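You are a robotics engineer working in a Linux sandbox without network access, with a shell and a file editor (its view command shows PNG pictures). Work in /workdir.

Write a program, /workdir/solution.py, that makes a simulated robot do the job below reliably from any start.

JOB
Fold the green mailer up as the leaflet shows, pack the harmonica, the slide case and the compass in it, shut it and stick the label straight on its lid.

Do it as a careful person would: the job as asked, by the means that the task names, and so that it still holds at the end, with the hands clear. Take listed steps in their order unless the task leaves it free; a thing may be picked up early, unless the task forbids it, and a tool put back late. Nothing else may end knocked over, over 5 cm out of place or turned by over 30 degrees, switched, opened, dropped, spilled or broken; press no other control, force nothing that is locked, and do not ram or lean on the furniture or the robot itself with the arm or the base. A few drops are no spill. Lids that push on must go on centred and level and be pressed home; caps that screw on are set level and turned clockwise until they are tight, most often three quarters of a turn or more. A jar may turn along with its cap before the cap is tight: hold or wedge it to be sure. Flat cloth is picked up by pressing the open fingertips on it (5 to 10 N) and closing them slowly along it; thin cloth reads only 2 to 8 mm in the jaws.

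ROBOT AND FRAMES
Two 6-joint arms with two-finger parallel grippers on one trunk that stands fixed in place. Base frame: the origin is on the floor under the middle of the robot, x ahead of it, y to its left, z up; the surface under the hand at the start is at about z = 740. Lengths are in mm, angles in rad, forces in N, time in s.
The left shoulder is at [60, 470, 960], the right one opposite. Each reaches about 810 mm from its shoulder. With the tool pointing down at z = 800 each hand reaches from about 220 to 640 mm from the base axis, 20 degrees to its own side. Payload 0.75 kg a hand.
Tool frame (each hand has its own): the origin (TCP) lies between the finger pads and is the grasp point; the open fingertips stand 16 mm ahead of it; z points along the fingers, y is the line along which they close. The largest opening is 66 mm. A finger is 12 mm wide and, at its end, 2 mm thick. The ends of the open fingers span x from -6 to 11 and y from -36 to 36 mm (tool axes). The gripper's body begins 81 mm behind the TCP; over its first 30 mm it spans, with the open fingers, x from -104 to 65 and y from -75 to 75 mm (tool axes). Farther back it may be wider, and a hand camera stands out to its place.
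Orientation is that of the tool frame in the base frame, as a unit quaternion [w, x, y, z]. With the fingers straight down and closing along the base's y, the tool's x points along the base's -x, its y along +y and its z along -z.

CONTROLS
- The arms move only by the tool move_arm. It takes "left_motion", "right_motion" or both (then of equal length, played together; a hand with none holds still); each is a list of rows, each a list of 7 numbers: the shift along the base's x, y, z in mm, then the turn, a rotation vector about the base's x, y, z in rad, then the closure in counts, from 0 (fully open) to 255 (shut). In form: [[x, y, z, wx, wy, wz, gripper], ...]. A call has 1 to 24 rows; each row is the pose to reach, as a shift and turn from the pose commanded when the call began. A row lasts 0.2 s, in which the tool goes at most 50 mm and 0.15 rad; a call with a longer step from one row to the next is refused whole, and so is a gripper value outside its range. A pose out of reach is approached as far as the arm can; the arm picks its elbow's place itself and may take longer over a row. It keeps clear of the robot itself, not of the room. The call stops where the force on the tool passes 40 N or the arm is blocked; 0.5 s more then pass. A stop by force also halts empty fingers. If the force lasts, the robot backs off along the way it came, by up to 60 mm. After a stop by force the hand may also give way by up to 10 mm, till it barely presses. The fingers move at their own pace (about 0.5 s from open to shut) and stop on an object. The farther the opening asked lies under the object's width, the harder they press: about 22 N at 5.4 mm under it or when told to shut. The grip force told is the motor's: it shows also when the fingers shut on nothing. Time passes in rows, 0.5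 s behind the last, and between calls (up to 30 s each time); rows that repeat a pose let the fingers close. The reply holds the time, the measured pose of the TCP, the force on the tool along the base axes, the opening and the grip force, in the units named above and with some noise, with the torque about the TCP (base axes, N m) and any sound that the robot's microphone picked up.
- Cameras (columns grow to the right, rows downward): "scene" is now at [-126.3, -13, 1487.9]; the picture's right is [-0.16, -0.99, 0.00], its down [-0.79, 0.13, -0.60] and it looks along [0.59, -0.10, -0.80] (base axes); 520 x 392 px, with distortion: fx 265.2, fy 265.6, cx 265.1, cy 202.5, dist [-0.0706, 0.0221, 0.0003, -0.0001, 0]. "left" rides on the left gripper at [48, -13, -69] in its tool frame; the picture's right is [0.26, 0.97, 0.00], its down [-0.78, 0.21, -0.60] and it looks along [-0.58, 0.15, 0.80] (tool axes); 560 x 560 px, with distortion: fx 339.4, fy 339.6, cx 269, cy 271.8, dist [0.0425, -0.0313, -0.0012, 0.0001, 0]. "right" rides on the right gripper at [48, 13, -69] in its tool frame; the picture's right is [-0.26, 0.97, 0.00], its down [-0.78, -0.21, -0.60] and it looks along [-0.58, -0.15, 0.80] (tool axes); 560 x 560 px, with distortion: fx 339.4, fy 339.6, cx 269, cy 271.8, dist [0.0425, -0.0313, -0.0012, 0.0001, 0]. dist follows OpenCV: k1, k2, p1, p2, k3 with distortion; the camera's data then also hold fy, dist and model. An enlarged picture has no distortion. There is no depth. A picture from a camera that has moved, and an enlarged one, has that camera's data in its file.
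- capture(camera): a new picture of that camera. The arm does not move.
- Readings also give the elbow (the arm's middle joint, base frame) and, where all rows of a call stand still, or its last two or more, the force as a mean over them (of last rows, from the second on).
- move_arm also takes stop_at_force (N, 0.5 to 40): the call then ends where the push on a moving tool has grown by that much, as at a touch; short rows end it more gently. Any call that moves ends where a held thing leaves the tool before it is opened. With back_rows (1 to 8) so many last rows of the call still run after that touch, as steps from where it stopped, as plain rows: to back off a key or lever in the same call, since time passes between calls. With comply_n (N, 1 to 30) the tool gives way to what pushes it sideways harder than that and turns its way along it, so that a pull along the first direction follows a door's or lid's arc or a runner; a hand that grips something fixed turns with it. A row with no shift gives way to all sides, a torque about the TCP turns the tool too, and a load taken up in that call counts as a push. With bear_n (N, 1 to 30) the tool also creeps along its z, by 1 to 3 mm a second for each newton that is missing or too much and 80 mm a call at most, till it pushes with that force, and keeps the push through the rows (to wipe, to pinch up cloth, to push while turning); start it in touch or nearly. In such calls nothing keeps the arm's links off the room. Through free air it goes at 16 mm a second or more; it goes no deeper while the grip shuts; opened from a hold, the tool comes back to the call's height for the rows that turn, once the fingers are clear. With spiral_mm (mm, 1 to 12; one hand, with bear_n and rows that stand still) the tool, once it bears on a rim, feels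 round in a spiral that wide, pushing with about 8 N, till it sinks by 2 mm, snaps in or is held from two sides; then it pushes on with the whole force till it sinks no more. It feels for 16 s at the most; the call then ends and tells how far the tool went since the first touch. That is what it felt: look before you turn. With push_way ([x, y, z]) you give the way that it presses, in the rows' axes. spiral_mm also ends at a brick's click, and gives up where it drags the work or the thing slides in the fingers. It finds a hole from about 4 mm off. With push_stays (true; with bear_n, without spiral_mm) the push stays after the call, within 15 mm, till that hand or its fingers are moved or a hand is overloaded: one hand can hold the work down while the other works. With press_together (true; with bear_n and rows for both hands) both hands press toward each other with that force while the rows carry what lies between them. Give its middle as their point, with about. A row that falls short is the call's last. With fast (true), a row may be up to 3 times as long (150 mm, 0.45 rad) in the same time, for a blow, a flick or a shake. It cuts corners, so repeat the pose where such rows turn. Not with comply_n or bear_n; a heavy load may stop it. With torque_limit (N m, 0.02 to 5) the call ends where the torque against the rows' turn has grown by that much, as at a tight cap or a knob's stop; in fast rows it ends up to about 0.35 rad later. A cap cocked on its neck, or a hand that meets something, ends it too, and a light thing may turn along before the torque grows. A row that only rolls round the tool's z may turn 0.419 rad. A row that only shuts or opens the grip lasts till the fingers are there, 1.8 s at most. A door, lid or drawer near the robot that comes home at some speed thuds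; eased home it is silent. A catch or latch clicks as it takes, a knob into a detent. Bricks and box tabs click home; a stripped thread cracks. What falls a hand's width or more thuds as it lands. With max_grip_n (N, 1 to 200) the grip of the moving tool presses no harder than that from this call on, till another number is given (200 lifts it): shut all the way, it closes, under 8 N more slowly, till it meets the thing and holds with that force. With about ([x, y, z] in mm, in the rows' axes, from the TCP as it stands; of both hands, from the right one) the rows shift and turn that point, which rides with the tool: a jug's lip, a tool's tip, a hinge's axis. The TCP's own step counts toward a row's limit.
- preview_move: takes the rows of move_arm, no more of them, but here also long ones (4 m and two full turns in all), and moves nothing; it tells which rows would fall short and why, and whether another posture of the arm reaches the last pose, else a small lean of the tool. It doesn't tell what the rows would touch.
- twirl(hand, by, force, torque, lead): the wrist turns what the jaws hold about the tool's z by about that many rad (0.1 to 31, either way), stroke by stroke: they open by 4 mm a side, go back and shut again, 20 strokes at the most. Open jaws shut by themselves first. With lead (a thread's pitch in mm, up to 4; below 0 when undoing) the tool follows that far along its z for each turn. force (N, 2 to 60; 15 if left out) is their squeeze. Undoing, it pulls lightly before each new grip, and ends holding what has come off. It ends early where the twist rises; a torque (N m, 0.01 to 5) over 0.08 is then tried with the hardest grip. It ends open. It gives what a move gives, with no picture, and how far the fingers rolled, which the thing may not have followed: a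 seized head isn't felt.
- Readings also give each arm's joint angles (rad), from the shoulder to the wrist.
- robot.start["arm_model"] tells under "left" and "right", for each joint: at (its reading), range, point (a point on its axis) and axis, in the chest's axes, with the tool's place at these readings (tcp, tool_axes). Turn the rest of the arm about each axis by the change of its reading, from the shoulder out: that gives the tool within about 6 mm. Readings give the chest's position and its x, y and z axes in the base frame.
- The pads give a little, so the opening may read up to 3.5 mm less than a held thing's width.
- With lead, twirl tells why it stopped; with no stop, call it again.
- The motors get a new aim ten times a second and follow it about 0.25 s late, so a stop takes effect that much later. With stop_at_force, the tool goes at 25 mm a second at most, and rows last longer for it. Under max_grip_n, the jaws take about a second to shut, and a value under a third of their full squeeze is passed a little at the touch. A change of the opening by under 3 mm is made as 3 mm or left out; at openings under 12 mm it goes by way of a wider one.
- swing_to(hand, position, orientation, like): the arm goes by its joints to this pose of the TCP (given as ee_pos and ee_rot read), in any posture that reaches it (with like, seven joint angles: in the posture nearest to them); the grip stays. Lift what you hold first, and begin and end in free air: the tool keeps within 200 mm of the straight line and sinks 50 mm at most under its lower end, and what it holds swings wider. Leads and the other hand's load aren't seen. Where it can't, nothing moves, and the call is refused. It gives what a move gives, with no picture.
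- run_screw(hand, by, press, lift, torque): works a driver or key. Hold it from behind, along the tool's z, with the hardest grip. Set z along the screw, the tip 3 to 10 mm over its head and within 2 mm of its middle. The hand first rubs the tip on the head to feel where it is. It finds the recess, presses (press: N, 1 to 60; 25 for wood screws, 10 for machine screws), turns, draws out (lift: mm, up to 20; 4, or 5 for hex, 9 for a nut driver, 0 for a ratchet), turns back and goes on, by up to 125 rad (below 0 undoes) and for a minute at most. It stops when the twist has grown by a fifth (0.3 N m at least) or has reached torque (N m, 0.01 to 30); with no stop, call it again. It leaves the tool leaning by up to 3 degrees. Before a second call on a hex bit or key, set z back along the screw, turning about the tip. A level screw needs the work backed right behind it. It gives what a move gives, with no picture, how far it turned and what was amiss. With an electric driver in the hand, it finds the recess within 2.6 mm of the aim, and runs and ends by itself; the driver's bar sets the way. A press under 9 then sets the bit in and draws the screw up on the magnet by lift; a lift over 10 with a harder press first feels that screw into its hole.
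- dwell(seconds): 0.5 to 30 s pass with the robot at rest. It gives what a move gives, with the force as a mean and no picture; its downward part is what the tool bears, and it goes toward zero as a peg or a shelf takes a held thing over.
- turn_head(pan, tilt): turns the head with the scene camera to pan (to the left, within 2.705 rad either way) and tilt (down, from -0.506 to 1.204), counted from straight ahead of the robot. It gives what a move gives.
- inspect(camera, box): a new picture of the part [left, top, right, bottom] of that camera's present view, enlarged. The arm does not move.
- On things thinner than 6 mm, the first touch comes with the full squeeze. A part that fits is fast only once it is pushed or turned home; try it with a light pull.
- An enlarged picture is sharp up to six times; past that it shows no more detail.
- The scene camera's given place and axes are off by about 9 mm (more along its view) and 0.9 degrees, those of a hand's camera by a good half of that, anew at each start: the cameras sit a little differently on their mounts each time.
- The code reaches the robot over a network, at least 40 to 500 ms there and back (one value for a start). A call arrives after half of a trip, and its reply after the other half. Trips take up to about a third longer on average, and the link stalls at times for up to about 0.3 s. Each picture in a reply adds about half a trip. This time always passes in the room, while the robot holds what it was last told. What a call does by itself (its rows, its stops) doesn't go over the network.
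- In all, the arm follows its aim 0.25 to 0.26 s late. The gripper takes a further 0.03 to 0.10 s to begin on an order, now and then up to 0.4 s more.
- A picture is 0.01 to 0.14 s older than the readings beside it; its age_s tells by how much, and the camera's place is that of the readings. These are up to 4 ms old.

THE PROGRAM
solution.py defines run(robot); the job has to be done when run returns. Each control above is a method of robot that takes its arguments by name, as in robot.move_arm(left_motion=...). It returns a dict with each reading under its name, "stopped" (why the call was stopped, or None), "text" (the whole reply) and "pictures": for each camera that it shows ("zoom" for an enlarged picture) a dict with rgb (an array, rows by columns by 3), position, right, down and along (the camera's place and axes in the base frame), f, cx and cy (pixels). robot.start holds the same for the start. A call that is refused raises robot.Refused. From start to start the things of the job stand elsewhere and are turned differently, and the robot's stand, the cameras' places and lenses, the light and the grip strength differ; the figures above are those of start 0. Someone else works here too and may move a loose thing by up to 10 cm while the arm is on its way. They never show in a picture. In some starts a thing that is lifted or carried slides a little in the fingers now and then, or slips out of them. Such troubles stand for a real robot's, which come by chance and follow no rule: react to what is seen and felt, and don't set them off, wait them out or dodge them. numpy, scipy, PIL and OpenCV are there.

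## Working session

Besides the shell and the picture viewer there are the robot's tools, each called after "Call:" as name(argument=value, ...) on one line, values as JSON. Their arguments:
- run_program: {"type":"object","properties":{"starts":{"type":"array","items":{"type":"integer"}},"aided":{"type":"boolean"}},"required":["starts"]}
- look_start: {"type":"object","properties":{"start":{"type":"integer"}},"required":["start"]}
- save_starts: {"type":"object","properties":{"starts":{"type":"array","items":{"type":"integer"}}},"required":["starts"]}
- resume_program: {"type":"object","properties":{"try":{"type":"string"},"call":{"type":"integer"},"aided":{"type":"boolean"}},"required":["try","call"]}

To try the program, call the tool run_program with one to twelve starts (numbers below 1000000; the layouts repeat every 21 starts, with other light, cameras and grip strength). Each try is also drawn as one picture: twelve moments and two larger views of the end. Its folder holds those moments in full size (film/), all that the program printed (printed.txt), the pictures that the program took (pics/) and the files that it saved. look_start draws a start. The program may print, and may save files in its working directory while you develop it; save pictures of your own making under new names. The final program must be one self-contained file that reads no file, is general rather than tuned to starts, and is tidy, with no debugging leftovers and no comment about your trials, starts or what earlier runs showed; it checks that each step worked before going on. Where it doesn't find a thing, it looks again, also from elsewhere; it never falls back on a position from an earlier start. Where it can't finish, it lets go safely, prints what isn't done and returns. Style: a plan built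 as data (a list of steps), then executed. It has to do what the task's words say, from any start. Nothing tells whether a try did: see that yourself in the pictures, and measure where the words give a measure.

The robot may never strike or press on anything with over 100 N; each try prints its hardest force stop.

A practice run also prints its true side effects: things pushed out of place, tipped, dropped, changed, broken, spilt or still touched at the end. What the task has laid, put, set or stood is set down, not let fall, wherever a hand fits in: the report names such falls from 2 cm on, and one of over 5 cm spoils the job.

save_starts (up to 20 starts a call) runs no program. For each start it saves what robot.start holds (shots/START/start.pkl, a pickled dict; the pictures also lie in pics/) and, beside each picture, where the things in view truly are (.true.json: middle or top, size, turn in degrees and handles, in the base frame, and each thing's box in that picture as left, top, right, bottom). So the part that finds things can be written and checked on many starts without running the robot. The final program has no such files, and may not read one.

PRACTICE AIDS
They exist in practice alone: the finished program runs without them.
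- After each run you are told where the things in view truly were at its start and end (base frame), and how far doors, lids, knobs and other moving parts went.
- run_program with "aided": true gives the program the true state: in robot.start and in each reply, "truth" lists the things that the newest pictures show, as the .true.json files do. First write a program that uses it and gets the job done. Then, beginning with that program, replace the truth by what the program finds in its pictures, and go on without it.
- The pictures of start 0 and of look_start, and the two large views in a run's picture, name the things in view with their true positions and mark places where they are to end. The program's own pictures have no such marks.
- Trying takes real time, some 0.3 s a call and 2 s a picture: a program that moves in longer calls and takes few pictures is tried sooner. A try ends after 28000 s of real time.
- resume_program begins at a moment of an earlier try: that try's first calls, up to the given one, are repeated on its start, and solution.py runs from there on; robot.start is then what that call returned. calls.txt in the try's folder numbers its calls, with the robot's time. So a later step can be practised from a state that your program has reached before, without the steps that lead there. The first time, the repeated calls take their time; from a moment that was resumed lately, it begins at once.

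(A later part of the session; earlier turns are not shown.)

```bash
cd /workdir && cat src/00_head.py src/10_mailer.py src/20_arms.py
```

```text
"""Fold the green mailer, pack it, shut it and label it.

The job is the list PLAN at the end of this file. Lengths are in mm, forces in N; angles are in
degrees, except joint angles and the yaw of a pose (rad). A pose is (x, y, yaw) on the table.
The mailer's frame has its origin under the middle of its floor, x to the right, y towards the
lid and z up. Hand targets are poses of the fingertips.
"""
import re
from collections import namedtuple

import cv2
import numpy as np
from scipy.ndimage import map_coordinates
from scipy.optimize import least_squares
from scipy.sparse.csgraph import dijkstra
from scipy.spatial import cKDTree
from scipy.spatial.transform import Rotation

TABLE = 740.0
UP = np.array([0, 0, 1.0])
LEFT, RIGHT = -1, 1
HAND = {LEFT: "left", RIGHT: "right"}


class Failed(Exception):
    """A step did not have its effect."""


# ---------------------------------------------------------------- rotations and frames

def unit(v):
    return np.asarray(v, float) / np.linalg.norm(v)


def spin(vector):
    """The rotation matrix of a rotation vector."""
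    return cv2.Rodrigues(np.array(vector, float))[0]


def turn_between(start, end):
    return Rotation.from_matrix(end @ start.T).as_rotvec()


def rot_x(degrees):
    return spin([np.radians(degrees), 0, 0])


def rot_y(degrees):
    return spin([0, np.radians(degrees), 0])


def rot_z(degrees):
    return spin([0, 0, np.radians(degrees)])


def cos_sin(degrees):
    return np.cos(np.radians(degrees)), np.sin(np.radians(degrees))


def tool_axes(fingers, jaws):
    """The orientation whose fingers point one way and close along another."""
    z = unit(fingers)
    y = unit(np.asarray(jaws, float) - z * np.dot(jaws, z))
    return np.c_[np.cross(y, z), y, z]


def frame(pose):
    return spin([0, 0, pose[2]]), np.array([pose[0], pose[1], TABLE])


def to_world(pose, points):
    rot, origin = frame(pose)
    return np.asarray(points, float) @ rot.T + origin


def to_local(pose, points):
    rot, origin = frame(pose)
    return (np.asarray(points, float) - origin) @ rot


def lattice(xs, ys, zs):
    return np.stack(np.meshgrid(xs, ys, zs, indexing="ij"), -1).reshape(-1, 3).astype(float)


# ---------------------------------------------------------------- the mailer as a hinged model

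CARD = 2.8
Panel = namedtuple("Panel", "parent hinge outward outline")


def part(side, name):
    return HAND[side] + " " + name


def make_panels():
    def square(x0, x1, y0, y1):
        return [(x0, y0), (x1, y0), (x1, y1), (x0, y1)]

    flap = [(83, 224.5), (83, 254), (81, 263.5), (76, 271), (68.5, 276), (59, 278)]
    ear = [(95, 60.5), (148, 61), (148, 97.8), (122.5, 111.8), (95, 113.8)]
    wing = [(87, 118), (96, 118.5), (105, 123.5), (126, 147.5), (137, 164), (137, 201.5), (87, 219)]
    panels = {
        "floor": Panel(None, None, None, square(-98, 98, -56.5, 56.5)),
        "front": Panel("floor", (0, -56.5), (0, -1), square(-96, 96, -115.3, -56.5)),
        "back": Panel("floor", (0, 56.5), (0, 1), square(-96, 96, 56.5, 115)),
        "lid": Panel("back", (0, 115), (0, 1), square(-88, 88, 115, 224.5)),
        "flap": Panel("lid", (0, 224.5), (0, 1), flap + [(-x, y) for x, y in flap[::-1]]),
    }
    for s in HAND:
        for name, parent, hinge, outline in (
                ("front ear", "front", 95, [(x, -y) for x, y in ear]),
                ("back ear", "back", 95, ear),
                ("outer", "floor", 98.2, square(98.2, 156.2, -58, 58)),
                ("rim", part(s, "outer"), 156.2, square(156.2, 163, -54, 54)),
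                ("inner", part(s, "rim"), 163, [(163, -54), (220.5, -51), (220.5, 51), (163, 54)]),
                ("wing", "lid", 87, wing)):
            panels[part(s, name)] = Panel(parent, (s * hinge, 0), (s, 0), [(s * x, y) for x, y in outline])
    return {name: p._replace(outline=np.array(p.outline, float)) for name, p in panels.items()}


PANELS = make_panels()
FOLDS = [name.replace("inner", "roll") for name in PANELS if not name.endswith(("floor", "rim"))]


def borders(outline):
    """The corners, next corners and outward normals of a convex outline."""
    ends = np.roll(outline, -1, 0)
    normals = (ends - outline)[:, ::-1] * [1, -1] / np.linalg.norm(ends - outline, axis=1)[:, None]
    return outline, ends, normals * np.sign((outline[0] - outline.mean(0)) @ normals[0])


def within(outline, points):
    corners, _, normals = borders(outline)
    return (points[:, :2] @ normals.T - (corners * normals).sum(1)).max(1) < 0


def cut_edges(outline):
    """Short pieces (start, end, outward normal) of an outline where no other panel joins it."""
    pieces = []
    for a, b, normal in zip(*borders(outline)):
        stops = np.linspace(a, b, int(np.linalg.norm(b - a) / 8) + 2)
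        pieces += [(p, q, normal) for p, q in zip(stops, stops[1:])]
    pieces = np.array(pieces)
    beyond = (pieces[:, 0] + pieces[:, 1]) / 2 + 1.5 * pieces[:, 2]
    return pieces[~np.any([within(p.outline, beyond) for p in PANELS.values()], 0)]


def at_height(points, z):
    return np.concatenate([points, np.full(points.shape[:-1] + (1,), z)], -1)


def fill(outline):
    low, high = outline.min(0) + .5, outline.max(0) - .5
    points = lattice(*[np.linspace(a, b, int((b - a) / 11) + 2) for a, b in zip(low, high)], [CARD / 2])
    return np.vstack([points[within(outline, points)], at_height(outline, CARD / 2)])


CUTS = {name: cut_edges(p.outline) for name, p in PANELS.items()}
FILLS = {name: fill(p.outline) for name, p in PANELS.items()}


def fold_frames(folds):
    """Each panel's (rotation, shift) in the mailer's frame. A side's 'roll' is its rim's and
    its inner wall's folds together."""
    frames = {"floor": (np.eye(3), np.zeros(3))}
    for name, panel in list(PANELS.items())[1:]:
        rolled = name.endswith(("rim", "inner"))
        angle = folds.get(name.split()[0] + " roll", 0) / 2 if rolled else folds.get(name, 0)
        rot = spin(np.radians(angle) * np.array([panel.outward[1], -panel.outward[0], 0]))
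        hinge = np.array([*panel.hinge, CARD / 2])
        outer_rot, shift = frames[panel.parent]
        frames[name] = outer_rot @ rot, outer_rot @ (hinge - rot @ hinge) + shift
    return frames


def on_panel(folds, name, x, y, off=0):
    """Where the point (x, y) of the flat blank lies, off its middle plane towards the inside."""
    rot, shift = fold_frames(folds)[name]
    return rot @ [x, y, CARD / 2 + off] + shift


def card_points(pose, folds):
    return to_world(pose, np.vstack([FILLS[name] @ rot.T + shift
                                     for name, (rot, shift) in fold_frames(folds).items()]))


# ---------------------------------------------------------------- the arms

TIP = np.array([2.5, 0, 16.0])
LINKS = np.array([[0, 0, 0], [59.55, 0, 300], [0, 0, 200], [0, 0, 100], [0, 0, 104.7], [0, 0, 95]])
JOINT_ENDS = np.array([[-3.05, -1.815, .035, -3.05, -1.83, -3.05], [3.05, 1.222, 3.1, 3.05, 2.199, 3.05]])
JOINT_STIFFNESS = np.array([100, 265, 227, 60, 210, 60.0])
DOWN = np.diag([-1.0, 1, -1])
OPEN = 66
Order = namedtuple("Order", "tcp axes width")


class Aim(namedtuple("Aim", "tip axes width force", defaults=(None, (0, 0, 0)))):
    """A pose of the fingertips, the opening (None keeps it) and the force to push with."""

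    def shifted(self, by):
        return self._replace(tip=np.add(self.tip, by))

    def backed(self, by):
        return self.shifted(-by * self.axes[:, 2])

    def opened(self, width):
        return self._replace(width=width)

    def pushing(self, force):
        return self._replace(force=np.multiply(force, 1.0))

    def mirrored(self, side):
        """An aim that is given for the mailer's right side, for this side."""
        flip = np.array([side, 1, 1])
        return Aim(flip * self.tip, flip[:, None] * self.axes * [1, side, 1], self.width, flip * self.force)

    def based(self, pose):
        rot = frame(pose)[0]
        return Aim(to_world(pose, self.tip), rot @ self.axes, self.width, rot @ self.force)

    def seen_from(self, pose):
        rot = frame(pose)[0]
        return Aim(to_local(pose, self.tip), rot.T @ self.axes, self.width, rot.T @ self.force)


def shoulder(side):
    return np.array([60, -470 * side, 960.0])


def forward(side, joints):
    """TCP, tool axes, and each joint's point and axis. The joints may be a stack of postures."""
    rot, point, pivots, axes = np.eye(3), shoulder(side) + 0 * joints[..., :3], [], []
    for k, link in enumerate(LINKS):
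        axis = np.array([0, 0, side] if k in (0, 3, 5) else [0, 1, 0])
        rot = rot @ Rotation.from_rotvec(joints[..., k, None] * axis).as_matrix()
        pivots.append(point)
        axes.append(rot @ axis)
        point = point + rot @ link
    return point, rot, np.stack(pivots, -2), np.stack(axes, -2)


def postures(side, aim):
    """The joints that reach an aim, with the wrist bent down and with it bent up."""
    wrist = aim.tip - aim.axes @ (TIP + [0, 0, 200]) - shoulder(side)
    upper, fore = np.hypot(59.55, 300), 300
    bend = (wrist @ wrist - upper ** 2 - fore ** 2) / (2 * upper * fore)
    if bend > 1:
        raise Failed("a place is out of reach")
    bend, crank, swivel = np.arccos(bend), np.arctan2(59.55, 300), np.arctan2(wrist[1], wrist[0])
    lift = (np.arctan2(np.hypot(*wrist[:2]), wrist[2])
            - np.arctan2(fore * np.sin(bend), upper + fore * np.cos(bend)))
    forearm = spin([0, 0, swivel]) @ spin([0, lift + bend, 0])
    a, b, c = Rotation.from_matrix(forearm.T @ aim.axes).as_euler("ZYZ")
    return [np.array([swivel, lift - crank, bend + crank, *angles]) * [side, 1, 1, side, 1, side]
            for angles in ((a, b, c), (a - np.copysign(np.pi, a), -b, c - np.copysign(np.pi, c)))]


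def freedom(side, aims, bent_up=False):
    """How many degrees the joints keep from their ends and from a straight wrist at these aims."""
    try:
        joints = np.array([postures(side, aim)[bent_up] for aim in aims])
    except Failed:
        return -90
    return np.degrees(min((joints - JOINT_ENDS[0]).min(), (JOINT_ENDS[1] - joints).min(),
                          abs(joints[:, 4]).min(), joints[:, 2].min() - .45))


def joint_lag(side, joints, heading):
    """How far weight and friction leave the joints off their command when they head that way."""
    _, axes, pivots, joint_axes = forward(side, joints)
    centres = np.vstack([.3 * pivots[1] + .7 * pivots[2], (pivots[2:5] + pivots[3:]) / 2,
                         pivots[5] + axes @ [-12, 0, -5]])
    weights = np.outer([.79, .32, .41, .115, .85], -9.81e-3 * UP)
    upper, fore = (joint_axes[k] @ np.cross(centres[k - 1:] - pivots[k], weights[k - 1:]).sum(0) for k in (1, 2))
    sag = np.array([0, .07 + .145 * upper, .1 * fore, 0, .05, 0])
    friction = np.array([.13, .145 * upper - .09, .55, .15, .25, .2])
    return np.radians(sag - friction * heading)


def tip_slopes(side, joints):
    """How the fingertips shift with each joint, a row each."""
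    tcp, axes, pivots, joint_axes = forward(side, joints)
    return np.cross(joint_axes, tcp + axes @ TIP - pivots)


class Arm:
    """One arm: its readings, the errors in them, and what it was last told."""

    def __init__(self, side, reading):
        self.side = side
        self.errors = np.zeros(12)  # six joint offsets, then the turn and the shift of the camera's mount
        self.read(reading)
        self.rest()

    @property
    def offsets(self):
        return self.errors[:6]

    def read(self, reading):
        name = HAND[self.side]
        self.joints = np.delete(reading[name + "_joint angles"], 2)
        self.tcp, self.width = np.array(reading[name + "_ee_pos"]), reading[name + "_width"]

    def true_aim(self):
        tcp, axes = forward(self.side, self.joints + self.offsets)[:2]
        return Aim(self.tcp + tcp - forward(self.side, self.joints)[0] + axes @ TIP, axes, self.width)

    def rest(self):
        self.aim = self.true_aim()
        self.planned, self.heading, self.trim = self.joints, np.zeros(6), np.zeros(6)
        self.order = self.command(self.width)

    def command(self, width):
        joints = self.planned - joint_lag(self.side, self.planned, self.heading) + self.trim
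        return Order(*forward(self.side, joints)[:2], width)

    def head_for(self, aim):
        """The command under which the soft joints bring the fingertips to the aim and push there."""
        joints = min(postures(self.side, aim), key=lambda q: abs(q - self.planned).sum()) - self.offsets
        joints += tip_slopes(self.side, joints) @ aim.force / 1000 / JOINT_STIFFNESS
        self.heading = np.clip(self.heading + (joints - self.planned) / np.radians(.08), -1, 1)
        self.aim, self.planned, self.trim = aim, joints, .9 * self.trim
        return self.command(aim.width)

    def correct(self, error):
        """The command that takes this error out of the fingertips' place."""
        slopes = tip_slopes(self.side, self.joints)[:3]
        for k, change in enumerate(-np.linalg.solve(slopes @ slopes.T + 400 * np.eye(3), slopes @ error)):
            if abs(change) * np.linalg.norm(slopes[k]) < .4:
                continue
            goes_on = self.heading[k] * np.sign(change) > .9
            self.trim[k] = change + (self.trim[k] if goes_on else self.joints[k] - self.planned[k])
            self.heading[k] = np.sign(change)
        return self.command(self.aim.width)


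def between(start, end, share):
    """The aim or command part of the way from one to another."""
    return type(start)(*[spin(share * turn_between(a, b)) @ a if np.ndim(a) == 2 else a + share * np.subtract(b, a)
                         for a, b in zip(start, end)])


def in_rows(start, ends, step, turn):
    """Rows that lead all hands through the ends, in steps of at most that length, turn and 3 N."""
    rows = []
    for end in ends:
        sizes = [np.linalg.norm(turn_between(start[s].axes, e.axes)) / turn for s, e in end.items()]
        sizes += [np.linalg.norm(np.subtract(a, b)) / most for s in end
                  for a, b, most in zip(start[s][::3], end[s][::3], (step, 3))]
        count = max(1, int(np.ceil(max(sizes) - 1e-6)))
        rows += [{s: between(start[s], end[s], (k + 1) / count) for s in end} for k in range(count)]
        start = end
    return rows


class Rig:
    """Both arms, moved by aims in the base frame."""

    def __init__(self, robot):
        self.robot = robot
        self.arms = {side: Arm(side, robot.start) for side in HAND}
        self.hold_still()

    def read(self, reply):
        for arm in self.arms.values():
            arm.read(reply)
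        return reply

    def wait(self, seconds):
        self.read(self.robot.dwell(seconds=seconds))

    def set_order(self, arm):
        x, y, z, w = Rotation.from_matrix(arm.order.axes).as_quat()
        return self.read(self.robot.swing_to(hand=HAND[arm.side], position=arm.order.tcp.tolist(),
                                             orientation=np.array([w, x, y, z]).tolist(),
                                             like=np.insert(arm.planned, 2, 0).tolist()))

    def hold_still(self):
        """Command both hands to where they stand, which gives rows a known origin again."""
        for arm in self.arms.values():
            width = arm.order.width
            arm.rest()
            arm.aim, arm.order = arm.aim.opened(width), arm.order._replace(width=width)
            self.set_order(arm)

    def swing(self, side, joints):
        """Go by the joints, through free air, to these true joint angles."""
        arm = self.arms[side]
        arm.planned, arm.trim = joints - arm.offsets, np.zeros(6)
        arm.heading = np.sign(arm.planned - arm.joints)
        tcp, axes = forward(side, joints)[:2]
        arm.aim, arm.order = Aim(tcp + axes @ TIP, axes, arm.order.width), arm.command(arm.order.width)
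        stopped = self.set_order(arm)["stopped"]
        if stopped:
            self.hold_still()
            raise Failed(stopped)

    def send(self, rows, options):
        motions = {HAND[side] + "_motion": [
            [*(row[side].tcp - arm.order.tcp).tolist(), *turn_between(arm.order.axes, row[side].axes).tolist(),
             int(round(255 * (1 - np.clip(row[side].width / OPEN, 0, 1))))] for row in rows]
            for side, arm in self.arms.items() if side in rows[0]}
        reply = self.read(self.robot.move_arm(**motions, **options))
        for side, order in rows[-1].items():
            self.arms[side].order = order
        return reply

    def play(self, rows, **options):
        """Send rows of commands and return the replies' text. Card that slides off a finger stops
        a call; the rows then go on."""
        said, stops = "", 0
        while rows:
            orders = {side: arm.order for side, arm in self.arms.items()}
            rows = in_rows(orders, rows, 46, .125)
            far = [k for k, row in enumerate(rows)
                   if any(np.linalg.norm(turn_between(orders[s].axes, row[s].axes)) > 1.3 for s in row)]
            count = min(24, len(rows), *far)
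            reply = self.send(rows[:count], options)
            said += reply["text"]
            short = re.search(r"short by ([\d.]+) mm", reply["text"])
            if reply["stopped"] or short:
                plans = {side: dict(vars(arm)) for side, arm in self.arms.items()}
                self.hold_still()
                stops += 1
                harmless = "left the tool" in reply["stopped"] if reply["stopped"] else float(short[1]) < 5
                if stops > 6 or not harmless:
                    raise Failed(reply["stopped"] or "a place is out of reach")
                for side, arm in self.arms.items():
                    vars(arm).update({key: plans[side][key] for key in ("aim", "planned", "heading", "trim")})
                if reply["stopped"]:
                    count = int(re.search(r"row (\d+)", reply["stopped"])[1]) - 1
                rows = [{**orders, **row} for row in rows]
            rows = rows[count:]
        return said

    def move(self, ways, step=25, turn=.11, hold=0, **options):
        """Lead hands along equally long lists of aims, at step mm and turn rad a row at most."""
        start = {side: self.arms[side].aim for side in ways}
        ends, last = [], start
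        for aims in zip(*ways.values()):
            last = {s: a.opened(last[s].width if a.width is None else a.width) for s, a in zip(ways, aims)}
            ends.append(last)
        rows = in_rows(start, ends + ends[-1:] * hold, step, turn)
        return self.play([{s: self.arms[s].head_for(aim) for s, aim in row.items()} for row in rows], **options)

    def settle(self, side):
        """Bring the fingertips to within a millimetre of their aim in free air."""
        arm = self.arms[side]
        for _ in range(3):
            error = arm.true_aim().tip - arm.aim.tip
            if np.linalg.norm(error) < 1:
                break
            self.play([{side: arm.correct(error)}])


# ---------------------------------------------------------------- ways through free air

HAND_BALLS = np.array([(0, y, -93, 21) for y in range(-60, 61, 20)] + [(0, 0, z, 38) for z in range(-225, -120, 25)]
                      + [(-108, 0, -117, 29), (-85, 0, -117, 29), (-50, 0, -122, 20), (49, 0, -78, 25)])
FINGER_BALLS = np.array([(2.5, 1, 11, 7), (2, 4, -2, 11), (1, 9, -20, 18), (0, 15, -45, 25), (0, 17, -68, 24)])
ROOMY = 25


def hand_balls(width):
    """Balls (x, y, z, radius) in the tool frame that cover a hand."""
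    finger = FINGER_BALLS + [0, width / 2, 0, 0]
    return np.vstack([HAND_BALLS, finger, finger * [1, -1, 1, 1]])


def arm_balls(side, joints, width, load=()):
    """Centres and radii of balls that cover an arm and its load in a stack of postures."""
    tcp, axes, pivots, _ = forward(side, joints)
    balls = np.vstack([hand_balls(width), *load])
    shares = np.linspace(0, .85, 7)[:, None]
    forearm = pivots[:, None, 2] * (1 - shares) + pivots[:, None, 4] * shares
    return (np.hstack([tcp[:, None] + balls[:, :3] @ axes.transpose(0, 2, 1), forearm]),
            np.r_[balls[:, 3], np.full(len(shares), 40)])


def free_room(tree, points):
    """How far points are from the obstacles in the tree and from the robot's trunk."""
    return np.minimum(tree.query(points, distance_upper_bound=80)[0],
                      np.maximum(points[..., 0] - 168, points[..., 2] - 873))


class Router:
    """Finds joint postures that lead one arm clear of the table, the things, the trunk and the other arm."""

    def __init__(self, rig, side, obstacles, load=()):
        self.side, self.arm, self.load = side, rig.arms[side], load
        other = rig.arms[-side]
        centres, self.other_radii = arm_balls(-side, (other.joints + other.offsets)[None], other.width)
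        self.other, self.tree = centres[0], cKDTree(obstacles)

    def room(self, joints):
        centres, radii = arm_balls(self.side, joints, self.arm.width, self.load)
        gaps = [free_room(self.tree, centres), centres[..., 2] - TABLE,
                (np.linalg.norm(centres[:, :, None] - self.other, axis=-1) - self.other_radii).min(-1)]
        return (np.min(gaps, 0) - radii).min(1)

    def leg_cost(self, start, end):
        length = np.linalg.norm((end - start) * [1, 1, 1, .4, .5, .3])
        room = self.room(np.linspace(start, end, int(length / .03) + 2))
        return .1 + length + (np.maximum(0, ROOMY - room) ** 2).sum() / 400 + 30 * (room.min() < 0)

    def stops_near(self, joints):
        tcp, axes = forward(self.side, joints)[:2]
        aim, out = Aim(tcp + axes @ TIP, axes), np.array([0, -self.side, 0])
        for by in (70 * UP, 150 * UP, -80 * axes[:, 2], 60 * UP + 120 * out, 140 * UP + 200 * out):
            if freedom(self.side, [aim.shifted(by)], bool(joints[4] < 0)) > 2:
                yield postures(self.side, aim.shifted(by))[bool(joints[4] < 0)]

    def route(self, goal):
        start = self.arm.joints + self.arm.offsets
        if self.room(np.linspace(start, goal, 40)).min() > ROOMY:
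            return [start, goal]
        stops = [start, goal, *self.stops_near(start), *self.stops_near(goal), postures(self.side, home(self.side))[0]]
        costs = np.zeros((len(stops), len(stops)))
        for i, j in zip(*np.triu_indices(len(stops), 1)):
            costs[i, j] = self.leg_cost(stops[i], stops[j])
        before = dijkstra(costs, directed=False, indices=1, return_predecessors=True)[1]
        way = [0]
        while way[-1] != 1:
            way.append(before[way[-1]])
        return [stops[k] for k in way]


def home(side):
    return Aim(np.array([280, -430.0 * side, 1000]), DOWN)
```

```bash
cd /workdir && cat src/30_vision.py src/35_calibration.py src/40_things.py
```

```text
# ---------------------------------------------------------------- pictures

def camera_axes(view):
    u, _, v = np.linalg.svd(np.c_[view["right"], view["down"], view["along"]])
    return u @ v


def placed(view, position, axes):
    return {**view, "position": position, "right": axes[:, 0], "down": axes[:, 1], "along": axes[:, 2]}


def nudged(view, change):
    """The view with its camera turned by change[:3] and shifted by change[3:]."""
    return placed(view, view["position"] + change[3:], spin(change[:3]) @ camera_axes(view))


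def project(view, points):
    ray = (np.asarray(points, float) - view["position"]) @ camera_axes(view)
    x, y = ray[..., 0] / ray[..., 2], ray[..., 1] / ray[..., 2]
    if view.get("dist") is not None:
        k1, k2, p1, p2, k3 = view["dist"]
        r = x * x + y * y
        gain = 1 + k1 * r + k2 * r ** 2 + k3 * r ** 3
        x, y = (x * gain + 2 * p1 * x * y + p2 * (r + 2 * x * x),
                y * gain + p1 * (r + 2 * y * y) + 2 * p2 * x * y)
    return np.stack([view["f"] * x + view["cx"], view.get("fy", view["f"]) * y + view["cy"]], -1)


def blur(image, sigma):
    return cv2.GaussianBlur(np.asarray(image, np.float32), (0, 0), sigma)


def blobs(mask, size):
    """The parts of a mask that are at least size pixels thick."""
    return cv2.morphologyEx(mask.astype(np.uint8), cv2.MORPH_OPEN, np.ones((size, size)))


def green_and_hidden(view):
    """How much each pixel is green card (0 to 1), and where an arm hides the card."""
    rgb = blur(view["rgb"], .6)
    light = rgb.mean(-1)
    green = rgb[..., 1] - (rgb[..., 0] + rgb[..., 2]) / 2
    tint = blur(green, 1) / (blur(light, 1) + 8)
    plain = tint < .2
    bright = plain & (light > np.percentile(light[plain], 55))
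    table_tint, table_light = np.median(tint[bright]), np.median(light[bright])
    dark = plain & (light < table_light * np.where(tint < table_tint - .025, .85, .66))
    hidden = cv2.dilate(blobs(dark, 7), np.ones((7, 7)))
    return np.clip((green / (light + 8) - table_tint - .07) / .18, 0, 1), hidden > 0


# ---------------------------------------------------------------- following the mailer

POSE = ("x", "y", "yaw")


class Tracker:
    """Fits a drawing of the mailer to one picture. A state is a dict of x, y, yaw and the folds."""

    def __init__(self, view):
        self.view = view
        self.green, hidden = green_and_hidden(view)
        self.weight = np.float32(~hidden)

    def frames(self, state):
        rot, origin = frame((state["x"], state["y"], np.radians(state["yaw"])))
        return {name: (rot @ r, rot @ t + origin) for name, (r, t) in fold_frames(state).items()}

    def cuts_in_view(self, state):
        """For each panel, the pieces of cut edge that face the camera and that no panel hides."""
        frames, eye = self.frames(state), self.view["position"]
        middles = np.vstack([at_height(CUTS[n][:, :2].mean(1), CARD / 2) @ r.T + t for n, (r, t) in frames.items()])
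        normals = np.vstack([at_height(CUTS[n][:, 2], 0) @ r.T for n, (r, _) in frames.items()])
        seen = ((eye - middles) * normals).sum(1) > 0
        for name, (rot, shift) in frames.items():
            points, ways = (middles - shift) @ rot, (eye - middles) @ rot
            share = (CARD / 2 - points[:, 2]) / (ways[:, 2] + 1e-9)
            seen &= ~((share > .002) & within(PANELS[name].outline, points + share[:, None] * ways))
        stops = np.cumsum([len(CUTS[name]) for name in frames])[:-1]
        return {name: CUTS[name][mask] for name, mask in zip(frames, np.split(seen, stops))}

    def draw(self, state, cuts):
        """The mailer's green faces as 1, with the table and the brown cut edges as 0."""
        faces, edges = [], []
        for name, (rot, shift) in self.frames(state).items():
            outline, ends = PANELS[name].outline, cuts[name][:, :2]
            faces.append(np.vstack([at_height(outline, 0), at_height(outline, CARD)]) @ rot.T + shift)
            edges.append(np.hstack([at_height(ends, .5), at_height(ends[:, ::-1], CARD - .5)]) @ rot.T + shift)
        image = np.zeros(self.green.shape, np.uint8)
        pixels = np.int32(project(self.view, np.vstack(faces)) * 16)
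        for corners in np.split(pixels, np.cumsum([len(f) for f in faces])[:-1]):
            cv2.fillConvexPoly(image, cv2.convexHull(corners), 1, shift=4)
        cv2.fillPoly(image, np.int32(project(self.view, np.vstack(edges)) * 16), 0, shift=4)
        return image

    def difference(self, state, cuts, sigma):
        step = max(1, int(sigma))
        image = (self.draw(state, cuts) - self.green) * self.weight
        return blur(cv2.resize(image, None, fx=1 / step, fy=1 / step, interpolation=cv2.INTER_AREA),
                    sigma / step).ravel() * step

    def cost(self, state, sigma=2):
        return float((self.difference(state, self.cuts_in_view(state), sigma) ** 2).sum())

    def scan(self, state, name, angles):
        return min(({**state, name: a} for a in angles), key=self.cost)

    def jump(self, state):
        """The state shifted and turned to where it covers most of the picture's green."""
        small = dict(dsize=None, fx=.25, fy=.25, interpolation=cv2.INTER_AREA)
        pad = 40
        score = np.pad(cv2.resize((2 * self.green - 1) * self.weight, **small), pad)
        here = np.array([state["x"], state["y"], TABLE])
        pixels_per_mm = (project(self.view, here + np.eye(3)[:2]) - project(self.view, here)).T
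        best = []
        for turn in range(-42, 43, 6):
            turned = {**state, "yaw": state["yaw"] + turn}
            shape = cv2.resize(np.float32(self.draw(turned, self.cuts_in_view(turned))), **small)
            _, peak, _, at = cv2.minMaxLoc(cv2.matchTemplate(score, shape, cv2.TM_CCORR))
            dx, dy = np.linalg.solve(pixels_per_mm, (np.array(at) - pad) * 4.0)
            best.append((peak, {**turned, "x": state["x"] + dx, "y": state["y"] + dy}))
        return max(best, key=lambda b: b[0])[1]

    def refine(self, state, spread, sigmas=(8, 8, 4, 4, 2, 2)):
        """Gauss-Newton on the values named in spread, each held to its start by that spread."""
        names, start = list(spread), dict(state)
        pull = np.array([1 / spread[n] for n in names])
        for sigma in sigmas:
            cuts = self.cuts_in_view(state)
            error = self.difference(state, cuts, sigma)
            columns = []
            for name in names:
                d = (1 + sigma / 4) * (.4 if name == "yaw" else .8 if name in POSE else 1.5)
                low, high = (self.difference({**state, name: state[name] + e}, cuts, sigma) for e in (-d, d))
                columns.append((high - low) / (2 * d))
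            slope, moved = np.array(columns), np.array([state[n] - start[n] for n in names])
            change = np.linalg.solve(slope @ slope.T / 4 + np.diag(pull ** 2), -slope @ error / 4 - pull ** 2 * moved)
            state = {**state, **{n: state[n] + c for n, c in zip(names, change)}}
        return state

    def misfit(self, state):
        """The area in which drawing and picture plainly differ, as a share of the green."""
        wrong = blobs(abs(self.draw(state, self.cuts_in_view(state)) - self.green) * self.weight > .7, 5)
        return wrong.sum() / max(1, self.green.sum())


# ---------------------------------------------------------------- calibration on the flat blank

HALF_OUTLINE = (
    [(0, -104.5), (6, -106), (10, -110.5), (11, -115.3), (96, -115.3), (96, -113.8), (122.5, -111.8), (148, -97.8),
     (148, -63.5), (145, -60.5), (130, -60.5)],
    [(150, -58), (158, -58), (158, -54), (220.5, -51), (220.5, 51), (158, 54), (158, 58), (150, 58)],
    [(145, 60.5), (148, 63.5), (148, 97.8), (122.5, 111.8), (104, 113.2)],
    [(105, 123.5), (115, 133.5), (126, 147.5), (137, 164), (137, 201.5), (89, 218), (88.5, 225.5), (83, 226),
     (83, 254), (81, 263.5), (76, 271), (68.5, 276), (59, 278), (0, 278)])
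Match = namedtuple("Match", "points pixels normals change")


def outline_samples():
    """Points along the flat blank's upper edge, and the outward normals there."""
    samples = []
    for run in HALF_OUTLINE:
        for a, b in zip(np.array(run), np.array(run[1:])):
            along, length = unit(b - a), np.linalg.norm(b - a)
            count = int((length - 3) / 4)
            for d in 1.5 + (np.arange(count) + .5) * (length - 3) / max(1, count):
                samples += [[(s * x, y) for x, y in (a + d * along, along[::-1] * [1, -1])] for s in HAND]
    samples = np.array(samples)
    return at_height(samples[:, 0], CARD), at_height(samples[:, 1], 0)


def match_outline(view, pose, spread):
    """Find the blank's outline in a view, while correcting its camera by about spread (rad, mm)."""
    points, outward = outline_samples()
    world, beyond, further = (to_world(pose, points + d) for d in (0, outward / 2, np.cross(UP, outward) / 2))
    rgb = blur(view["rgb"], .7)
    green, light = rgb[..., 1] - (rgb[..., 0] + rgb[..., 2]) / 2, rgb.mean(-1)
    card = blur(green, .7) > .24 * (blur(light, .7) + 8)
    if card.sum() < 500:
        return None
    dark = cv2.dilate(blobs((light < .75 * np.median(light[card])) & ~card, 11), np.ones((11, 11)))
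    change, each = np.zeros(6), np.arange(len(points))
    for reach in (60, 40, 25, 12, 6, 3, 3):
        camera = nudged(view, change)
        pixels = project(camera, world)
        normals = (project(camera, further) - pixels)[:, ::-1] * [1, -1]
        normals *= (np.sign(((project(camera, beyond) - pixels) * normals).sum(1))
                    / np.linalg.norm(normals, axis=1))[:, None]
        steps = np.arange(-reach - 2, reach + 2.1, .5)
        probes = (pixels[:, None] + steps[:, None] * normals[:, None]).transpose(2, 0, 1)[::-1]
        levels = map_coordinates(green, probes, order=1, mode="nearest")
        drops = (levels[:, :-4] - levels[:, 4:]) * (map_coordinates(dark, probes, order=0, cval=1)[:, 2:-2] == 0)
        best = np.clip(np.argmax(drops * (1 - .3 * abs(steps[2:-2]) / reach), 1), 1, drops.shape[1] - 2)
        a, b, c = (drops[each, best + d] for d in (-1, 0, 1))
        found = steps[2:-2][best] + np.clip((a - c) / np.minimum(a - 2 * b + c, -1e-6), -2, 2) / 4
        good = (b > .2 * np.median(green[card])) & ((world - camera["position"]) @ camera["along"] > 20)
        good &= (pixels > 3).all(1) & (pixels < np.array(green.shape[::-1]) - 4).all(1)
        if good.sum() < 12:
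            return None
        pixels = pixels + found[:, None] * normals

        def misses(c):
            return ((project(nudged(view, c), world[good]) - pixels[good]) * normals[good]).sum(1)

        def residuals(c):
            r = misses(c) / max(.5, reach / 8)
            return np.r_[np.sign(r) * np.sqrt(np.log1p(r * r)), c / np.repeat(spread, 3)]

        change = least_squares(residuals, change, x_scale=np.repeat([.01, 2], 3)).x
    if np.median(abs(misses(change))) > .6:
        return None
    kept = each[good][abs(misses(change)) < 1.5]
    return Match(points[kept], pixels[kept], normals[kept], change)


def hand_view(side, joints, view, errors):
    """A hand's picture with its camera where the joints' offsets and the mount's errors put it."""
    (read_tcp, read_axes), (tcp, axes) = (forward(side, q)[:2] for q in (joints, joints + errors[:6]))
    return placed(view, tcp + axes @ (read_axes.T @ (view["position"] - read_tcp) + errors[9:]),
                  axes @ spin(errors[6:9]) @ read_axes.T @ camera_axes(view))


def solve_errors(rig, sightings, pose, first_pose):
    """Set both arms' errors to what fits all (side, joints, view, match) best; return the blank's pose."""
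    spread = np.r_[np.radians([.5, .5, .7, 2.5, 2.5, 2.5]), [.008] * 3, [3] * 3]

    def residuals(x):
        errors = {LEFT: x[3:15], RIGHT: x[15:]}
        parts = [(x[:3] - first_pose) / [20, 20, .03], x[3:15] / spread, x[15:] / spread]
        for side, joints, view, match in sightings:
            pixels = project(hand_view(side, joints, view, errors[side]), to_world(x[:3], match.points))
            parts.append(((pixels - match.pixels) * match.normals).sum(1) * np.sqrt(20 / len(pixels)))
        return np.concatenate(parts)

    x = least_squares(residuals, np.r_[pose, rig.arms[LEFT].errors, rig.arms[RIGHT].errors],
                      x_scale=np.r_[1, 1, .003, ([.003] * 9 + [1] * 3) * 2], max_nfev=8).x
    rig.arms[LEFT].errors, rig.arms[RIGHT].errors = x[3:15], x[15:]
    return x[:3]


# ---------------------------------------------------------------- finding the other things

class Block(namedtuple("Block", "pose size base")):
    """An upright box that stands base mm above the table. Its length lies along its frame's x."""

    def points(self):
        spans = [np.linspace(-s / 2, s / 2, int(s / 12) + 2) for s in self.size]
        return to_world(self.pose, lattice(*spans) + [0, 0, self.base + self.size[2] / 2])

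    def covers(self, point):
        return (abs(to_local(self.pose, point)[:2]) < np.array(self.size[:2]) / 2).all()


Patch = namedtuple("Patch", "pose length width fullness")
Item = namedtuple("Item", "size round inset coloured colour")
ITEMS = {
    "harmonica": Item((100, 27, 18), False, (86, 23), (5, 13), lambda top: (top.red - .8 * top.yellow - .05) / .15),
    "slide case": Item((54, 54, 17), False, (44, 27), (0, 7), lambda top: (top.yellow - top.red - .3) / .3),
    "compass": Item((50, 50, 16), True, (47, 47), (1, 14), lambda top: (top.yellow + top.red - .6) / .25),
}
BOARD_TOP = 8
LABEL_SIZE = (50, 76, 1)
FEEDER_SIZE = (120, 118, 75)
FEEDER_BEHIND_LABEL = 45
WHOLE_TABLE = ((180, -700), (800, 700))


class TopView:
    """The colours of a picture on a level grid, height mm above the table, between two corners."""

    def __init__(self, view, corners, height, pitch=.5):
        (x0, y0), (x1, y1) = corners
        self.pitch = pitch
        self.grid = np.stack(np.meshgrid(np.arange(x0, x1, pitch), np.arange(y0, y1, pitch), [TABLE + height]), -1)[:, :, 0]
        pixels = np.float32(project(view, self.grid))
        pixels[(self.grid - view["position"]) @ view["along"] < 30] = -9
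        red, green, blue = cv2.split(cv2.remap(blur(view["rgb"], .7), pixels, None, cv2.INTER_LINEAR))
        self.light = (red + green + blue) / 3
        self.yellow = (np.minimum(red, green) - blue) / (self.light + 10)
        self.red = (red - green) / (self.light + 10)
        self.wood = (self.yellow > .15) & (self.red > .07)

    def patches(self, mask, thinnest, gap):
        """The rectangles round the parts of a mask that are thick enough, joined over gaps."""
        mask = blobs(mask, int(thinnest / self.pitch))
        count, labels = cv2.connectedComponents(cv2.dilate(mask, np.ones((int(gap / self.pitch) + 1,) * 2)))
        found = []
        for k in range(1, count):
            hull = cv2.convexHull(np.float32(self.grid[(labels == k) & (mask > 0)][:, :2]))
            (x, y), (a, b), angle = cv2.minAreaRect(hull)
            found.append(Patch(np.array([x, y, np.radians(angle + 90 * (a < b))]), max(a, b), min(a, b),
                               cv2.contourArea(hull) / (a * b + 1)))
        return found


def best_patch(patches, length, width, tolerance):
    def misfit(patch):
        return max(abs(patch.length - length), abs(patch.width - width))

    return min((p for p in patches if misfit(p) < tolerance), key=misfit, default=None)


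def draw_item(item, yaw, slant, pitch):
    """An item's coloured rim and sides as a view with this slant shows them at the level of its top."""
    def outline(size):
        corners = [cos_sin(a) for a in range(0, 360, 10)] if item.round else [(1, 1), (-1, 1), (-1, -1), (1, -1)]
        return (np.array(corners) * size[:2] / 2) @ rot_z(yaw)[:2, :2].T

    half = int((max(item.size) / 2 + 18) / pitch)
    image = np.zeros((2 * half + 1, 2 * half + 1), np.uint8)
    for size, depths, value in ((item.size, item.coloured, 1), (item.inset, (0, item.coloured[0]), 0)):
        points = np.vstack([outline(size) + slant * depth for depth in depths])
        cv2.fillConvexPoly(image, cv2.convexHull(np.int32((points / pitch + half) * 16)), value, shift=4)
    return blur(image, 1)


def match_item(view, item, corners, base, yaws, pitch):
    """How well, and at which pose, an item's drawing fits between two corners."""
    top = TopView(view, corners, base + item.size[2], pitch)
    colour = blur(np.clip(item.colour(top), 0, 1), 1)
    ray = view["position"] - top.grid.mean((0, 1))
    fits = []
    for yaw in yaws:
        drawing = draw_item(item, yaw, ray[:2] / ray[2], pitch)
        shared, own = (cv2.filter2D(a, -1, b, borderType=cv2.BORDER_CONSTANT) for a, b in (
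            (colour, drawing), (colour ** 2, np.float32(blur(drawing, 4 / pitch) > .01))))
        scores = 2 * shared / (own + (drawing ** 2).sum())
        at = np.unravel_index(scores.argmax(), scores.shape)
        fits.append((scores[at], *top.grid[at][:2], np.radians(yaw)))
    return max(fits)


def around(place, reach):
    return np.array(place[:2]) + np.outer([-1, 1], [reach, reach])


def find_item(view, name, corners, least_fit):
    """An item as a block that lies on the board or on the table, or None."""
    item, base = ITEMS[name], BOARD_TOP
    _, *place, yaw = match_item(view, item, corners, base, range(0, 1 if item.round else 180, 6), 1.5)
    near = around(place, max(item.size) / 2 + 20)
    if TopView(view, near, base, 2).wood.mean() < .15:
        base = 0
    yaws = [0] if item.round else np.degrees(yaw) + np.arange(-6, 7)
    fit, *pose = match_item(view, item, near, base, yaws, .5)
    return Block(np.array(pose), item.size, base) if fit > least_fit else None


def find_label(view, corners):
    """The pose of the label on its feeder, with y along it from its free end."""
    top = TopView(view, corners, FEEDER_SIZE[2])
    paper = cv2.morphologyEx(top.light, cv2.MORPH_CLOSE, np.ones((7, 7)))
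    for share in (.85, .9, .78, .7):
        patch = best_patch(top.patches(paper > share * np.percentile(paper, 99.5), 1.5, 0), *LABEL_SIZE[1::-1], 4)
        if patch:
            return np.array([*patch.pose[:2], (patch.pose[2] + np.pi / 2) % np.pi - np.pi])
    return None


def feeder_under(label):
    """The feeder together with the label that hangs over its front."""
    depth = FEEDER_BEHIND_LABEL + (FEEDER_SIZE[1] + LABEL_SIZE[1]) / 2
    middle = to_world(label, [0, (depth - LABEL_SIZE[1]) / 2, 0])
    return Block(np.r_[middle[:2], label[2]], (FEEDER_SIZE[0], depth, FEEDER_SIZE[2]), 0)


def find_board(view):
    top = TopView(view, WHOLE_TABLE, BOARD_TOP, 2)
    patch = best_patch(top.patches(top.wood, 10, 0), 260, 160, 70)
    return patch and Block(patch.pose, (patch.length, patch.width, BOARD_TOP), 0)


def leaflet_points(view):
    """Points that fill the room above the pale paper at the back of the table."""
    top = TopView(view, ((560, -350), (780, 350)), 0, 3)
    pale = (top.light > 1.25 * np.percentile(top.light, 35)) & (top.yellow < .15)
    foot = top.grid[::4, ::4][blobs(cv2.morphologyEx(np.uint8(pale), cv2.MORPH_CLOSE, np.ones((5, 5))), 7)[::4, ::4] > 0]
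    return (foot + np.arange(0, 200, 25)[:, None, None] * UP).reshape(-1, 3)
```

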